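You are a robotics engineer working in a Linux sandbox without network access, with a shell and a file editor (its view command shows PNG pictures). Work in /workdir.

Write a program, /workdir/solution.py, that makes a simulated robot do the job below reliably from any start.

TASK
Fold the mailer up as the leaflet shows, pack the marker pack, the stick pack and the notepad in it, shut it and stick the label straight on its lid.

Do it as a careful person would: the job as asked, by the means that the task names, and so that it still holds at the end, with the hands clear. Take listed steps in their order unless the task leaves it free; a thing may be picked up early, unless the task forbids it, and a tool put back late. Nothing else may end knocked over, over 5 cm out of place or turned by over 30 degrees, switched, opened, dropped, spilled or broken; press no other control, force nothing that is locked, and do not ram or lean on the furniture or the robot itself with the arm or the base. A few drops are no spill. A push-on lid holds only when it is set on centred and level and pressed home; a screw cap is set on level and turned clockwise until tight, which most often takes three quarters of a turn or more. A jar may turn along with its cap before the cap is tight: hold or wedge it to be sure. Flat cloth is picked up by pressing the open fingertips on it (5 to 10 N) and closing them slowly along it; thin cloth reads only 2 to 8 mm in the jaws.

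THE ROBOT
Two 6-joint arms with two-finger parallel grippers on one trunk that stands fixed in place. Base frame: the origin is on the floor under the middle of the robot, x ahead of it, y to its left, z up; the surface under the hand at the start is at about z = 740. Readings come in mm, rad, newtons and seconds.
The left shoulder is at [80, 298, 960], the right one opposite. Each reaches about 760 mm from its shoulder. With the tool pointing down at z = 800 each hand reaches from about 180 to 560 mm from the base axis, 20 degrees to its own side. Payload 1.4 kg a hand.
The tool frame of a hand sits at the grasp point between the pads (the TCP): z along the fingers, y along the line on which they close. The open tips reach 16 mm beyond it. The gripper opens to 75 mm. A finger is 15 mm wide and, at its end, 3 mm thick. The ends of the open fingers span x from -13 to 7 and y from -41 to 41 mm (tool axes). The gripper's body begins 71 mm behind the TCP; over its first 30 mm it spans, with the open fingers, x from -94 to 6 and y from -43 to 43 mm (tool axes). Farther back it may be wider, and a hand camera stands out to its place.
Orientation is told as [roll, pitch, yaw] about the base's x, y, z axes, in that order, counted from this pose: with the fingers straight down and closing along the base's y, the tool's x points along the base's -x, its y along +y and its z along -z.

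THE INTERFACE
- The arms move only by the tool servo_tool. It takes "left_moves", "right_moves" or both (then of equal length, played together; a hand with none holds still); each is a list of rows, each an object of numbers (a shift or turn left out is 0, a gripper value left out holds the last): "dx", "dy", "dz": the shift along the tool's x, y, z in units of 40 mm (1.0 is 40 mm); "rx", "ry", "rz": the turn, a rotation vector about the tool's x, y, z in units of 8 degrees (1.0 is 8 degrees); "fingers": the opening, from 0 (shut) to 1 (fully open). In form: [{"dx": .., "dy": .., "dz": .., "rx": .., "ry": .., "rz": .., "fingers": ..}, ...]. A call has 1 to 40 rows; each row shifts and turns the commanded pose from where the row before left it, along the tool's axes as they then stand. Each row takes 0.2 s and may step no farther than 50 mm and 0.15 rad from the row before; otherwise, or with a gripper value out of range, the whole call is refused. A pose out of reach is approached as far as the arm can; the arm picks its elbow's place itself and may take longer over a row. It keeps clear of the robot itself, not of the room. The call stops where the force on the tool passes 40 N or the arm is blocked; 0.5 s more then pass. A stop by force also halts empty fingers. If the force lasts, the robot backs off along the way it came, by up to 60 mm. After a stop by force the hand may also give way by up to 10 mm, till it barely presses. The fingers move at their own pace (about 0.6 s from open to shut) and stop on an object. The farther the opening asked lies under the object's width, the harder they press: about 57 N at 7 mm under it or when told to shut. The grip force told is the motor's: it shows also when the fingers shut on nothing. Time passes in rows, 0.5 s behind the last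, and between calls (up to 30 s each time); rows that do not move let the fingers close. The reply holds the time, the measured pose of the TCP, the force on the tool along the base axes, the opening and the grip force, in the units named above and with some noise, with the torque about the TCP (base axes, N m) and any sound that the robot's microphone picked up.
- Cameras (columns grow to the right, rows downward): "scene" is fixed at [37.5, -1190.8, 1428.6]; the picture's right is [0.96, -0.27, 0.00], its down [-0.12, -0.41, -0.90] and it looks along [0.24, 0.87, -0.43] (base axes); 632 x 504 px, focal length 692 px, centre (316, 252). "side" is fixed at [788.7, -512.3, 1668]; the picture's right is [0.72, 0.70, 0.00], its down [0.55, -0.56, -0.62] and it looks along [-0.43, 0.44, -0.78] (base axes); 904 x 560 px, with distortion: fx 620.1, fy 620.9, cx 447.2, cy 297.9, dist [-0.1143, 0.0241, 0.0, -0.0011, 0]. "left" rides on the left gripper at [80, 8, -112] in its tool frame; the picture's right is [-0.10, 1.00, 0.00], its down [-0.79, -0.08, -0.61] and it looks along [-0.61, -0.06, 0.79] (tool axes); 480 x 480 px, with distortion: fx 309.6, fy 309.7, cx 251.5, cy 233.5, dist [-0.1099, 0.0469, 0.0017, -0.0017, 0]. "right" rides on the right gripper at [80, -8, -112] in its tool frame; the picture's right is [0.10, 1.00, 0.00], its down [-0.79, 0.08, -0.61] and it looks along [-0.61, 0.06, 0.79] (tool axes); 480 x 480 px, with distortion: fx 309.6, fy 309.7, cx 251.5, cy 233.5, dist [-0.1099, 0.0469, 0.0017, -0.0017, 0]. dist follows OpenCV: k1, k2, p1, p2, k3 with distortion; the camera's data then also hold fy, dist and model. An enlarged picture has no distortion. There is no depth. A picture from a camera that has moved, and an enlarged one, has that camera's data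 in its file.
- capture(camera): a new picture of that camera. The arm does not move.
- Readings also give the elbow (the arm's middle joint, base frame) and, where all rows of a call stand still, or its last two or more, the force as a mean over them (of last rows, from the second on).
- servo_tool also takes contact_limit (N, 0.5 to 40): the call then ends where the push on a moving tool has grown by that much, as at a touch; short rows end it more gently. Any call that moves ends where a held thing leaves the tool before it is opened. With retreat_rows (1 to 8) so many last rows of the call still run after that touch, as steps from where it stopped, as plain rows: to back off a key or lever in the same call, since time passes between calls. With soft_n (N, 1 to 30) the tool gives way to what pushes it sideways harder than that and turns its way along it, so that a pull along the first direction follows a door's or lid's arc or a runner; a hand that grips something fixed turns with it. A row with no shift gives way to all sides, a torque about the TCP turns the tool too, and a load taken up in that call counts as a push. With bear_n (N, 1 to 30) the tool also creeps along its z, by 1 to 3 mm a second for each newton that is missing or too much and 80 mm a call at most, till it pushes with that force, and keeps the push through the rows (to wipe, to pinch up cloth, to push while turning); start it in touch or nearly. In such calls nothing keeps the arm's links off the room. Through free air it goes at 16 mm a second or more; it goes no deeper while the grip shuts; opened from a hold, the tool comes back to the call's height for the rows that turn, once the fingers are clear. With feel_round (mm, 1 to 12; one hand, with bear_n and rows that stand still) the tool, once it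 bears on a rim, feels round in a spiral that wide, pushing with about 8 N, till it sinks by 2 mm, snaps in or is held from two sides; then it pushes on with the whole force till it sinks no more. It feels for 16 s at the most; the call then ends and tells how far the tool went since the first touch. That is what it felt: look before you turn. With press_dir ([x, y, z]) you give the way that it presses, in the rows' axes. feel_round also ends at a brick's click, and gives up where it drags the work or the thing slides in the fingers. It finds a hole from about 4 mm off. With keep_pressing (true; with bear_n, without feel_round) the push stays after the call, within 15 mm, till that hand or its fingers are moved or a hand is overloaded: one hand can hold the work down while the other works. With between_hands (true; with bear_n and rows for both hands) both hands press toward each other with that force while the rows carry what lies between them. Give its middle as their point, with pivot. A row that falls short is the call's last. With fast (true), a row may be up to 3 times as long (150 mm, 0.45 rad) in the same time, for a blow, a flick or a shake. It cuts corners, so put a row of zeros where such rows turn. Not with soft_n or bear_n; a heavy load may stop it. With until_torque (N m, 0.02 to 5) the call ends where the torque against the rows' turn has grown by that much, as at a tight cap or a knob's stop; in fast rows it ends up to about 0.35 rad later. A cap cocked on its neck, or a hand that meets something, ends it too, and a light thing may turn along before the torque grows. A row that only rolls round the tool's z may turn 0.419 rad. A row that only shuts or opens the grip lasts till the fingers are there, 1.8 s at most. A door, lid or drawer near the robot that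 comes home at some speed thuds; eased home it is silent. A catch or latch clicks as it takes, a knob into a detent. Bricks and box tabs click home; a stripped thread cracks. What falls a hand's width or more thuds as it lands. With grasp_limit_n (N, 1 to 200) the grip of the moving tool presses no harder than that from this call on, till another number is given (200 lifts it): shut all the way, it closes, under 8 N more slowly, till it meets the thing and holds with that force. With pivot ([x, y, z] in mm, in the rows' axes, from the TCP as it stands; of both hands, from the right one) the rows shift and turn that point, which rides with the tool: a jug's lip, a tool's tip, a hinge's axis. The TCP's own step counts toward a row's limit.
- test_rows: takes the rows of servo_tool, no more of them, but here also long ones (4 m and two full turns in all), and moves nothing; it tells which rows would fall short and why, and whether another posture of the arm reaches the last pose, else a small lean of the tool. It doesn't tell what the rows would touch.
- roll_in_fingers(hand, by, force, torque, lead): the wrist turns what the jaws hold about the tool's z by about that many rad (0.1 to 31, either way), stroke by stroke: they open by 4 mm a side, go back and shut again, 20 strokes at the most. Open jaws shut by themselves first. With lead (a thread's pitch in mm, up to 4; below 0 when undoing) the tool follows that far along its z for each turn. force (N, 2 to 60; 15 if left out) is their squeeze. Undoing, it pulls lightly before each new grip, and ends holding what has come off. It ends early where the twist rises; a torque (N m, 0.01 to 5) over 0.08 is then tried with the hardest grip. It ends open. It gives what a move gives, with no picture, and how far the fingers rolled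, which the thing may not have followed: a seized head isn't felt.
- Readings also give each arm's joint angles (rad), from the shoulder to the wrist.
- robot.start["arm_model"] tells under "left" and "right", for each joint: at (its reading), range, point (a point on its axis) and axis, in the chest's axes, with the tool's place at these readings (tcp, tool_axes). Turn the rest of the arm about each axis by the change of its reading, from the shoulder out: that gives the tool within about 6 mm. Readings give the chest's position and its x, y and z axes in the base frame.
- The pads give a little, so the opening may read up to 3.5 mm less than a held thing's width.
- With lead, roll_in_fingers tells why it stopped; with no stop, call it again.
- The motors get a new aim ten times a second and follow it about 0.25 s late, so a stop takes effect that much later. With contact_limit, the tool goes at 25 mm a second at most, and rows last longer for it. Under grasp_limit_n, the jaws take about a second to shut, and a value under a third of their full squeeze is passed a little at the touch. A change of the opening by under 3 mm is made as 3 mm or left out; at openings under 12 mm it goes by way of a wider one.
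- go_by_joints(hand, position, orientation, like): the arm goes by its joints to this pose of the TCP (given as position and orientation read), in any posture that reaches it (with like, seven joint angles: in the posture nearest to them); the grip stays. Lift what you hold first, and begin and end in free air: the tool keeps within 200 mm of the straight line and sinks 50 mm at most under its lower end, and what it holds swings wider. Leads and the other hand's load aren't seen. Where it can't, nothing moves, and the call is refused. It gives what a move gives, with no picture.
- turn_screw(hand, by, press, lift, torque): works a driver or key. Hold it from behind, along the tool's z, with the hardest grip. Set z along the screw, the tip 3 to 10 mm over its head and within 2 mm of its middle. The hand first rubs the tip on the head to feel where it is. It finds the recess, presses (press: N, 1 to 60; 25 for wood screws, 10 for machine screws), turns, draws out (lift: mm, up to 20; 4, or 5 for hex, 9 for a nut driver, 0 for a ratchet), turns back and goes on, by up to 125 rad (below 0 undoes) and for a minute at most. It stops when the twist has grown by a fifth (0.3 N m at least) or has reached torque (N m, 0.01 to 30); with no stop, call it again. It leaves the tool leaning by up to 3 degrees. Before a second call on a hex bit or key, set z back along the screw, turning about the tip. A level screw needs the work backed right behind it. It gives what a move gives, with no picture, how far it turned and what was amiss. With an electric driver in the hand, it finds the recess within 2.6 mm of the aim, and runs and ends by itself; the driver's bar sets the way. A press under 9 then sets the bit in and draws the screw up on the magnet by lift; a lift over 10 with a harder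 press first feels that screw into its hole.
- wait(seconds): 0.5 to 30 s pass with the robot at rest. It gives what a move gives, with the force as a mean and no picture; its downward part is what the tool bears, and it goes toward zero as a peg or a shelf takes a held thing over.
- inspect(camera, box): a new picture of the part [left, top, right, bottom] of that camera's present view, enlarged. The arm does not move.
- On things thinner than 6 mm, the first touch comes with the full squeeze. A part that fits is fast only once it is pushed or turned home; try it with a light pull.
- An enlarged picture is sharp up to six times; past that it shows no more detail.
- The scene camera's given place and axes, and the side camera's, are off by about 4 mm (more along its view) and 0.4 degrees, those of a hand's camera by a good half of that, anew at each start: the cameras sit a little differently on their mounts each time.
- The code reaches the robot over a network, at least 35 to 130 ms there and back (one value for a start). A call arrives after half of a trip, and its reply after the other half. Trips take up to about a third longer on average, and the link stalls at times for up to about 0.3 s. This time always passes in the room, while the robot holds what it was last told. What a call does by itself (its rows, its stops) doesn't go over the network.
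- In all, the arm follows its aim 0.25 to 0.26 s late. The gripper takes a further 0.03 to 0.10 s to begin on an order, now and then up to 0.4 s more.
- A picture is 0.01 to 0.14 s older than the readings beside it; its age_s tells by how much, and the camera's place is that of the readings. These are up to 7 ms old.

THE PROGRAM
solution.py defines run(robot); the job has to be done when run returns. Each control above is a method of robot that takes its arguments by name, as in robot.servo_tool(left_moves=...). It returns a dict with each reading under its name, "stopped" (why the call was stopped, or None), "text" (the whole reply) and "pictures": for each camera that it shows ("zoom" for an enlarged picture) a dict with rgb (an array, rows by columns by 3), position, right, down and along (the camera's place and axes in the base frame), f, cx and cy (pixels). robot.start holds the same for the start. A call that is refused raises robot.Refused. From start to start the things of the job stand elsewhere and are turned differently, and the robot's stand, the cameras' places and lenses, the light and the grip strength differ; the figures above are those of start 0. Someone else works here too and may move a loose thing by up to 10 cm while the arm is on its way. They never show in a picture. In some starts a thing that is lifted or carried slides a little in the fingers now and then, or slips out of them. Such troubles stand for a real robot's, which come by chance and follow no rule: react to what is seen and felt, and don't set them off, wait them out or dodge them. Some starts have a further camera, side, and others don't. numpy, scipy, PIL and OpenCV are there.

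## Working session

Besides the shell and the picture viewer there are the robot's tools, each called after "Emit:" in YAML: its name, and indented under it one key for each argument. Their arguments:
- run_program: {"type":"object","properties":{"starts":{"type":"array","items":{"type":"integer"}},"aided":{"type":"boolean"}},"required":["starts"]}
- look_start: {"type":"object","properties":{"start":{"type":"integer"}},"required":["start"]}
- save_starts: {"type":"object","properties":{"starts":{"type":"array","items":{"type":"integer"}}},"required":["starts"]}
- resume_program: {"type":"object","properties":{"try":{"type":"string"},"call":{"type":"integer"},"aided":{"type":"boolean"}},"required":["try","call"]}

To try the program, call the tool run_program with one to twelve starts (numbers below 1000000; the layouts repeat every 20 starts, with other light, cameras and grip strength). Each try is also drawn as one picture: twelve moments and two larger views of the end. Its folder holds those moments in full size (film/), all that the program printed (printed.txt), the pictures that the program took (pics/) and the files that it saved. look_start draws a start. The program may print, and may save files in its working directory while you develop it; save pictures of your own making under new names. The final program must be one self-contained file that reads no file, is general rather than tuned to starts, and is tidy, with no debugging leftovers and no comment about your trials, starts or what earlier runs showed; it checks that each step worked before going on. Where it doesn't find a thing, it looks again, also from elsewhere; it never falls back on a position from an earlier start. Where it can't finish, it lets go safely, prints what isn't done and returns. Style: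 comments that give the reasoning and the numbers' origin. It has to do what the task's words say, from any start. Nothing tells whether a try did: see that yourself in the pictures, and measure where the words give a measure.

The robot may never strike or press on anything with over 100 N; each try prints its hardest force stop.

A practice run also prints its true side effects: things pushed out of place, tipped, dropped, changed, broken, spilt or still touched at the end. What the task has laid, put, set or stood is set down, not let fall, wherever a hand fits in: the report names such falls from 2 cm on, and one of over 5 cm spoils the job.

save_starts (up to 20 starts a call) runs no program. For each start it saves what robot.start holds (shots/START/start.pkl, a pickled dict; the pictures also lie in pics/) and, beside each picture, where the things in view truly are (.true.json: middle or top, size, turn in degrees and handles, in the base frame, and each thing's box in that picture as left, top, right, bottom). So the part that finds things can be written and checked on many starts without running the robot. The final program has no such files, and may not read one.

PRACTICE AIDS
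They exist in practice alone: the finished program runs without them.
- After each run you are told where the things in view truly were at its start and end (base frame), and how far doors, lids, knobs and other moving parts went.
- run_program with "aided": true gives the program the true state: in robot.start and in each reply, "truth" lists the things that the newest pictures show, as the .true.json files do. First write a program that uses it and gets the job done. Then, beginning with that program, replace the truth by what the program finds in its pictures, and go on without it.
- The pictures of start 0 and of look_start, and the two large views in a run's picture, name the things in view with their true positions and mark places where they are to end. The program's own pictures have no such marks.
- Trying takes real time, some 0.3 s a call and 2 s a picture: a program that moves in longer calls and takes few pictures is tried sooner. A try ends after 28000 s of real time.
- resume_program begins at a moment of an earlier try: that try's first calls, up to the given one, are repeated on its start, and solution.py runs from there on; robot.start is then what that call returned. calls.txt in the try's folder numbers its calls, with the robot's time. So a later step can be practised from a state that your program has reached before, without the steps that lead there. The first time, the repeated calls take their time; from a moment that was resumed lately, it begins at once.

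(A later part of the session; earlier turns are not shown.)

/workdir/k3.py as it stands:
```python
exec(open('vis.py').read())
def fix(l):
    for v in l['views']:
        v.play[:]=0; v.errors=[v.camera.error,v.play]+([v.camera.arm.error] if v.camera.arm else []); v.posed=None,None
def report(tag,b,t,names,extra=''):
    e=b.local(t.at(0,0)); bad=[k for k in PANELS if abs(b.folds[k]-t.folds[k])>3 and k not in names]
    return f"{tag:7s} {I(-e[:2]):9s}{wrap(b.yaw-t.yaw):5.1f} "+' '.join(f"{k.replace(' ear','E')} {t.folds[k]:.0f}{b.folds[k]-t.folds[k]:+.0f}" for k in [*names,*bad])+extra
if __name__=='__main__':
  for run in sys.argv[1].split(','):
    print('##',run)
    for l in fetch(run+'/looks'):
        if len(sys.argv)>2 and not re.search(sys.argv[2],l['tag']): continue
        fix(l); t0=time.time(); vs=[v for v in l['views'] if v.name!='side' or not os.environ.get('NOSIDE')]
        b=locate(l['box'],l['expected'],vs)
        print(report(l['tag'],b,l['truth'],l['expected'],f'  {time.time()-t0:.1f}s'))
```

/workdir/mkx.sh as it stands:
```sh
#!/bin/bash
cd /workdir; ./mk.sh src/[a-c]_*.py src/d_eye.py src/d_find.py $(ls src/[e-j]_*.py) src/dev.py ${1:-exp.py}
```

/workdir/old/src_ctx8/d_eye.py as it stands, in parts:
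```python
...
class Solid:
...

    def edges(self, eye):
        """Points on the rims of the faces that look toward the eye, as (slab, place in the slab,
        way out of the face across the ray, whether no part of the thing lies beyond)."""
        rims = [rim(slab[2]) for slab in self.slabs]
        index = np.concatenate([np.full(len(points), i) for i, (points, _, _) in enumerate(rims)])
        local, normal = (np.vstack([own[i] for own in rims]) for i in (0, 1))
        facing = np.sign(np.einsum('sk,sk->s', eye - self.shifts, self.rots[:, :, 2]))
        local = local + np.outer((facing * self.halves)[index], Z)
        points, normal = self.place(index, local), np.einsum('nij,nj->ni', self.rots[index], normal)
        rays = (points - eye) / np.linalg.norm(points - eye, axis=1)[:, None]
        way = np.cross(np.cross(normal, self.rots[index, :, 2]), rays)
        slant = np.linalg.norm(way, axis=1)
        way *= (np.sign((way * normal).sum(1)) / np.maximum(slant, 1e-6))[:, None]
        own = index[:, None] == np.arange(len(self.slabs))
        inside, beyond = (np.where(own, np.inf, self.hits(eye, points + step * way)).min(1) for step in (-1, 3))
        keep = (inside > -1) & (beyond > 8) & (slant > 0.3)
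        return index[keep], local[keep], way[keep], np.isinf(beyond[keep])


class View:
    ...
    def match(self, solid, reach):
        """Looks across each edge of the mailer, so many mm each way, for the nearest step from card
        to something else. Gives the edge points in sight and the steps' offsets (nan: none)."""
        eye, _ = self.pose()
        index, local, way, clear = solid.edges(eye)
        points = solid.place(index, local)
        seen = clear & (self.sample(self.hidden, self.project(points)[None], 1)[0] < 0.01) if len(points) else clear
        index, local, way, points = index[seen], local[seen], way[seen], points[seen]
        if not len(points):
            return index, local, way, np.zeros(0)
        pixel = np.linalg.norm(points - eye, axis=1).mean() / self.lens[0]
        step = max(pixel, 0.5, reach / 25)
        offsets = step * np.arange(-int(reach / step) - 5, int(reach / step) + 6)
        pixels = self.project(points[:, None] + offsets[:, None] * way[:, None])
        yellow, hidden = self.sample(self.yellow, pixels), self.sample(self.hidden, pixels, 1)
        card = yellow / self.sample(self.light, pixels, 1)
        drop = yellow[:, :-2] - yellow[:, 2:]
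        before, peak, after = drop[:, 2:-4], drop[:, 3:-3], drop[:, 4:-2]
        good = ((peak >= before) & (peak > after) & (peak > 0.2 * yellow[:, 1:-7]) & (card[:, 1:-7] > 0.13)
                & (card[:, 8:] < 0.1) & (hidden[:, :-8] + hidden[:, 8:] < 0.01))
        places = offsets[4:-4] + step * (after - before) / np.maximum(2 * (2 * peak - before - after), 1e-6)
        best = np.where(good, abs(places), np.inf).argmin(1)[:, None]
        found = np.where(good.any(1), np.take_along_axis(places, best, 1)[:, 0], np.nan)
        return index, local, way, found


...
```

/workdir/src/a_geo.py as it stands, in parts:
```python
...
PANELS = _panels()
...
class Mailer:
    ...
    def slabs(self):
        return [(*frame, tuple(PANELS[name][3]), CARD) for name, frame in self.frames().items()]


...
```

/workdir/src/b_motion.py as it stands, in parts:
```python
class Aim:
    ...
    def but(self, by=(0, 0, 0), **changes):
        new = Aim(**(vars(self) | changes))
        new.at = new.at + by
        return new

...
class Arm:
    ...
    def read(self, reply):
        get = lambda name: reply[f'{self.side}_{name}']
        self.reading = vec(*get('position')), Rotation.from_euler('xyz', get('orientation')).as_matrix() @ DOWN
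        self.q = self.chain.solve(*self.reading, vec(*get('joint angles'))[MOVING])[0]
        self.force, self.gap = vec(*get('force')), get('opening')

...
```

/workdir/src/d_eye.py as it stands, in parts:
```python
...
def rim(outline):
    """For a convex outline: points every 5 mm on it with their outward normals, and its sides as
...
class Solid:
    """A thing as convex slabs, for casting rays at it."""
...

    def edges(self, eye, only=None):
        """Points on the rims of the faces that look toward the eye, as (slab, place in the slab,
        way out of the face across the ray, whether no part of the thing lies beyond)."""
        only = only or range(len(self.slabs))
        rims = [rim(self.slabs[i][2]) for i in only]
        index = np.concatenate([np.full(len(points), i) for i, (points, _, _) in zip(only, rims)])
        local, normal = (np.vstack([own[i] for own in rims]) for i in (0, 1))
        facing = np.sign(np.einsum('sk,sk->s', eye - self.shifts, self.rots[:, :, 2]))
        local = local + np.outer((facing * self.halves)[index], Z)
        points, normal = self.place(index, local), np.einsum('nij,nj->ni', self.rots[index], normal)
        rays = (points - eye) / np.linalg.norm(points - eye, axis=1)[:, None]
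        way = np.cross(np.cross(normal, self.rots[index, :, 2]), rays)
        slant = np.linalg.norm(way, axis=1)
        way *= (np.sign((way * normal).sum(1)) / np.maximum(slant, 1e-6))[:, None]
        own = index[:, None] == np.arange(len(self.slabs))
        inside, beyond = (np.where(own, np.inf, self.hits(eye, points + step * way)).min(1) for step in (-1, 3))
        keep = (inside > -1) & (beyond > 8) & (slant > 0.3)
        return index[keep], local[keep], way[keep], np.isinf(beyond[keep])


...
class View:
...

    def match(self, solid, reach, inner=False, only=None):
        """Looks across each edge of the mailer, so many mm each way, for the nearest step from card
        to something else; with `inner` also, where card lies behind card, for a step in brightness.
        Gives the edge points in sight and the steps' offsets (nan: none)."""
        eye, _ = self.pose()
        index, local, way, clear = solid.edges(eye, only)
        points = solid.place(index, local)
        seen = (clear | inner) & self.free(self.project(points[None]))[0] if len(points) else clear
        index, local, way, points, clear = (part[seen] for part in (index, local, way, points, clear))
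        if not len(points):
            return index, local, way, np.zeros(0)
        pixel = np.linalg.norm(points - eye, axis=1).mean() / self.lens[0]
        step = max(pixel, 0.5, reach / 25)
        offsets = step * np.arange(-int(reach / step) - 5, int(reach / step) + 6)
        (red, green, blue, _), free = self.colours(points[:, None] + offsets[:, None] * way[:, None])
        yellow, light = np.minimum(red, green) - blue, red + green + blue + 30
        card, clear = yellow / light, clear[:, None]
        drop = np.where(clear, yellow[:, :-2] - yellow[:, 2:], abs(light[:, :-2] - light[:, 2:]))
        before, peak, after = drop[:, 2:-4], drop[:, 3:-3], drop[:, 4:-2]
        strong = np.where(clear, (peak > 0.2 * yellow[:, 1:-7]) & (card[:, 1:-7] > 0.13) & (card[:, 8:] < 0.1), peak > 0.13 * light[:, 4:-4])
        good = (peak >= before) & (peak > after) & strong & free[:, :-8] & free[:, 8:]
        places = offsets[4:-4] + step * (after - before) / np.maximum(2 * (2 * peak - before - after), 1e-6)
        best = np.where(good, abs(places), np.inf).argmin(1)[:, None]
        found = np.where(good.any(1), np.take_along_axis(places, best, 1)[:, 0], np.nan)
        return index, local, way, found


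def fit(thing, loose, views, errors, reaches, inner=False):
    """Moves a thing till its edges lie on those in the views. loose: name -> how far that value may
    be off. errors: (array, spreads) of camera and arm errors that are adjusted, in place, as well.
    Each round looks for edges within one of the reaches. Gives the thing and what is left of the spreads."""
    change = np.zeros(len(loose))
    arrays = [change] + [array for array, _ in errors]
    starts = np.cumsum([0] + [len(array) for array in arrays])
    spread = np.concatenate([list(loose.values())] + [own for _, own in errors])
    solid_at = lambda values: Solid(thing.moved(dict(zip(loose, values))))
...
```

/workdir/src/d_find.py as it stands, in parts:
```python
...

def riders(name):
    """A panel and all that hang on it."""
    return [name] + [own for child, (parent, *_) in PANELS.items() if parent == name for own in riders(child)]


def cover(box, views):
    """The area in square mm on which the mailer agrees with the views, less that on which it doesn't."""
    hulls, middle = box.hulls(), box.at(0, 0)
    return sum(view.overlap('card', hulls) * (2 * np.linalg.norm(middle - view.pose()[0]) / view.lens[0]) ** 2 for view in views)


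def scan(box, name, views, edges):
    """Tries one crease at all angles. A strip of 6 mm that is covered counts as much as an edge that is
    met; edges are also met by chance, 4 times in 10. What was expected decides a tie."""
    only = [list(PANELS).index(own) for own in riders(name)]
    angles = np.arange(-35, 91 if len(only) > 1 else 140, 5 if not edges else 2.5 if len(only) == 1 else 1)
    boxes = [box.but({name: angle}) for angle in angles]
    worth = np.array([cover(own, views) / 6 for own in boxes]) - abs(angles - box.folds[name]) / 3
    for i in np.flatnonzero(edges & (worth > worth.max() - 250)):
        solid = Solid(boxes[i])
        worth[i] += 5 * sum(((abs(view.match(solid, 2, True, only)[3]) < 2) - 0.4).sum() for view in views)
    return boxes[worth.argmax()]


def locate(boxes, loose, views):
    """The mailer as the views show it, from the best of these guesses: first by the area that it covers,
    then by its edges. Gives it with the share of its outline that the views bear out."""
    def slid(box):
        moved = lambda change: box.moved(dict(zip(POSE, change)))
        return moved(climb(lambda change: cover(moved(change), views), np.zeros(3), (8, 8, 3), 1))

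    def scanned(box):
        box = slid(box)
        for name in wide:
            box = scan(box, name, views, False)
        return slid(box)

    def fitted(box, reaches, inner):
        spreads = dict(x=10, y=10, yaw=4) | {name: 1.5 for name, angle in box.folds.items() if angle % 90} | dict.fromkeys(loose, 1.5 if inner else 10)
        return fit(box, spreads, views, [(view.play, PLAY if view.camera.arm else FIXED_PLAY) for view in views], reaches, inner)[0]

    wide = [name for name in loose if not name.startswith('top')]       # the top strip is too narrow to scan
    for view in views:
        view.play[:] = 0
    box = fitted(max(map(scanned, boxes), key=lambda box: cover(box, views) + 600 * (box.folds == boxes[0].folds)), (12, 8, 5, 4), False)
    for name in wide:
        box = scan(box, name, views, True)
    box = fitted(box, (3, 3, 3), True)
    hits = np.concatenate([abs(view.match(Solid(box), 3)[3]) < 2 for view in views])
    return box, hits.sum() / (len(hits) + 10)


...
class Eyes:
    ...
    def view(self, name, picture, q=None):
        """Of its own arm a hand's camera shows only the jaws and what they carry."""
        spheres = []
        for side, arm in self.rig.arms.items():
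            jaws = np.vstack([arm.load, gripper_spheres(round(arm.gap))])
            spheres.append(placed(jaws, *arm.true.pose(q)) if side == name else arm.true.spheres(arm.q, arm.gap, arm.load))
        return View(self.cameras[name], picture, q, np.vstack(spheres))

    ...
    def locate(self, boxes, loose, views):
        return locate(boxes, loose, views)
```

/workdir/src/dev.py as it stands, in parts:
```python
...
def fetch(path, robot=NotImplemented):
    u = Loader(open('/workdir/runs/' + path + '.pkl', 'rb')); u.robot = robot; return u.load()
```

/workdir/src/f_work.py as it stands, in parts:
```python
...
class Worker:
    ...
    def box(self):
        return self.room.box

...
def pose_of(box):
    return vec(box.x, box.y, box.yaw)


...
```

```bash
cd /workdir && cat > k1.py <<'E'
__name__='x'; exec(open('k3.py').read())
l=fetch('092_start2/looks')[3]; fix(l); vs=l['views']; print(l['box'].folds)
b,sh=locate([l['box']],[],vs); print(b.folds['lid'],b.folds['flap'],sh,pose_of(b))
only=[list(PANELS).index(o) for o in riders('lid')]
for a in (80,83,85,86,87,88,89,90,91):
    c=b.but({'lid':a,'flap':178-a}); s=Solid(c)
    print(a,[round(cover(c,[v])/6) for v in vs],[(int((abs(f)<2).sum()),len(f)) for v in vs for f in [v.match(s,2,True,only)[3]]])
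E
python3 k1.py
```

```text
{'base': 0.0, 'front': 89.8, 'back': 90.8, 'lid': 90, 'flap': 90, 'front ear+': 89.6, 'back ear+': 89.6, 'outer+': 89.6, 'top+': 87.2, 'inner+': 92.2, 'wing+': 94.3, 'front ear-': 89.6, 'back ear-': 89.6, 'outer-': 89.6, 'top-': 92.6, 'inner-': 86.8, 'wing-': 95.0}
90 90 0.8824626865671642 [445.5  18.1 -76.1]
80 [5758, 5916, 2782, 5248] [(41, 88), (57, 76), (6, 31), (52, 71)]
83 [5848, 5914, 2847, 5249] [(44, 88), (53, 71), (7, 30), (47, 64)]
85 [5911, 5914, 2882, 5249] [(46, 85), (53, 66), (8, 28), (49, 57)]
86 [5941, 5914, 2895, 5249] [(68, 84), (52, 65), (9, 27), (51, 53)]
87 [5970, 5914, 2904, 5249] [(72, 83), (51, 60), (14, 26), (44, 48)]
88 [5996, 5914, 2904, 5249] [(68, 82), (49, 55), (19, 26), (38, 41)]
89 [6008, 5914, 2908, 5249] [(50, 79), (49, 53), (17, 25), (39, 41)]
90 [6008, 5914, 2908, 5249] [(47, 67), (49, 53), (4, 24), (42, 44)]
91 [6008, 5914, 2908, 5249] [(37, 37), (49, 50), (3, 4), (37, 37)]
```

```bash
cd /workdir && python3 - <<'E'
s=open('src/d_find.py').read()
a=s.index('def riders(name)'); b=s.index('def cover(')
s=s[:a]+s[b:]
a=s.index('def scan(box'); b=s.index('def locate(')
s=s[:a]+'''def scan(box, name, views, edges):
    """Tries one crease at all angles; one that carries other panels stops at square. A strip of 6 mm that is
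    covered counts as much as an edge that is met, and edges are met by chance half of the time. What was
    expected decides a tie."""
    carries = any(parent == name for parent, *_ in PANELS.values())
    angles = np.arange(-35, 92 if carries else 140, 5 if not edges else 1 if carries else 2.5)
    boxes = [box.but({name: angle}) for angle in angles]
    worth = np.array([cover(own, views) / 6 for own in boxes]) - abs(angles - box.folds[name]) / 3
    for i in np.flatnonzero(edges & (worth > worth.max() - 200)):
        solid = Solid(boxes[i])
        worth[i] += 5 * sum(((abs(view.match(solid, 2, True)[3]) < 2) - 0.6).sum() for view in views)
    return boxes[worth.argmax()]


'''+s[b:]
open('src/d_find.py','w').write(s)
s=open('src/d_eye.py').read()
s=s.replace("def edges(self, eye, only=None):","def edges(self, eye):").replace('''        only = only or range(len(self.slabs))
        rims = [rim(self.slabs[i][2]) for i in only]
        index = np.concatenate([np.full(len(points), i) for i, (points, _, _) in zip(only, rims)])
''','''        rims = [rim(slab[2]) for slab in self.slabs]
        index = np.concatenate([np.full(len(points), i) for i, (points, _, _) in enumerate(rims)])
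''').replace("inner=False, only=None):","inner=False):").replace("solid.edges(eye, only)","solid.edges(eye)")
open('src/d_eye.py','w').write(s)
E
export OMP_NUM_THREADS=1 OPENBLAS_NUM_THREADS=1; (time python3 k4.py 084_start0,084_start2,090_start2,091_start2,092_start2 noside > v/o1.txt 2>&1 &  python3 k4.py 084_start14,090_start2,091_start2,092_start2 x > v/o2.txt 2>&1; wait); cut -c1-160 v/o1.txt v/o2.txt
```

```text
084_start0 5 lay     (43,-34) 106.4  sh 0.03>0.04 tip 0 inner- t0
084_start0 26 walls   (0,0)     -0.1 back 26+0 lid -0-0 backE+ 92+6 sh 0.86>0.86 tip 6 back ear+ t0
084_start0 30 walls   (0,1)      0.5 back 89+1 lid -1-1 frontE+ 85+6 backE+ 96-5 outer+ 16+74 top+ 5+85 inner+ 60+30 sh 0.72>0.72 tip 118 inner+ t0
084_start2 14 sf+     (-1,-1)   -0.1 outer+ -0+1 top+ 6+4 inner+ 21-6 outer- 24-3 sh 0.91>0.91 tip 7 inner- t0
084_start2 17 walls   (0,-1)    -0.3 back 50-1 lid -0+1 backE- 90+6 sh 0.86>0.86 tip 6 back ear- t0
084_start2 18 walls   (0,-1)    -0.5 back 87-0 lid -0-2 inner- 39+3 sh 0.85>0.85 tip 7 flap t0
084_start2 20 walls   (-1,-1)    0.3 back 88+0 lid -1-0 frontE+ 94-4 inner+ 58-21 sh 0.84>0.84 tip 20 inner+ t0
090_start2 3 walls   (-1,0)     0.3 outer- 90-1 top- 93+7 inner- 86+2 sh 0.90>0.90 tip 10 inner- t0
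090_start2 5 walls   (-1,-1)    0.3 outer+ 90+1 top+ 88+4 inner+ 92+7 sh 0.89>0.89 tip 11 inner+ t0
092_start2 1 shut    (-5,-1)   -0.0 lid -0+1 sh 0.86>0.86 tip 2 front ear- t0
092_start2 3 shut    (-3,-1)   -0.0 lid 91-4 flap 88+34 sh 0.91>0.91 tip 35 flap t0
79 looks, sd [ 5.1  3.7 11.9]
[0.04 0.8  0.86 0.89] [0.03 0.06 0.06 0.07 0.09 0.12 0.72]
090_start2 3 walls   (-1,0)     0.3 outer- 90-1 top- 93-2 inner- 86+13 sh 0.90>0.90 tip 11 inner- t0
090_start2 5 walls   (-2,-1)    0.3 outer+ 90+0 top+ 88+3 inner+ 92+6 sh 0.87>0.87 tip 10 inner+ t0
092_start2 3 shut    (-2,-1)   -0.1 lid 91-0 flap 88+7 sh 0.87>0.87 tip 7 flap t0
47 looks, sd [1.2 0.5 0.3]
[0.79 0.82 0.87 0.9 ] []
real	1m19.028s
user	1m15.895s
sys	0m0.574s
```

```bash
cd /workdir && ls && wc -l src/* && cat mkx.sh lg.sh exp.py
```

```text
__pycache__
c1.py
c2.py
cal.pkl
calib0.py
dump.py
exp.py
k1.py
k2.py
k3.py
k4.py
last.sh
lay.py
lays.py
lg.sh
log.txt
mk.sh
mkx.sh
off.py
old
pics
rect.py
runs
sheet.py
shots
solution.py
src
start0
t1.py
t2.py
t3.py
v
vis.py
   317 src/a_geo.py
   228 src/b_motion.py
   119 src/c_room.py
   252 src/d_eye.py
   370 src/d_find.py
   122 src/dev.py
   176 src/e_paths.py
   220 src/f_work.py
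   147 src/g_pack.py
   198 src/h_tray.py
   128 src/i_lid.py
   186 src/j_label.py
  2463 total
#!/bin/bash
cd /workdir; ./mk.sh src/[a-c]_*.py src/d_eye.py src/d_find.py $(ls src/[e-j]_*.py) src/dev.py ${1:-exp.py}
#!/bin/bash
# log of newest run (or of run number $2), lines cut
cd /workdir; n=${2:-$(ls runs | tail -1 | cut -c1-3)}; for d in runs/${n}_*; do echo "#### $d"; grep -E "${1:-.}" $d/log.txt | cut -c1-${W:-220} | tail -${T:-70}; done
def run(robot):
    drive(robot, after('w+'), '091_start2/cp_w+', True)
```

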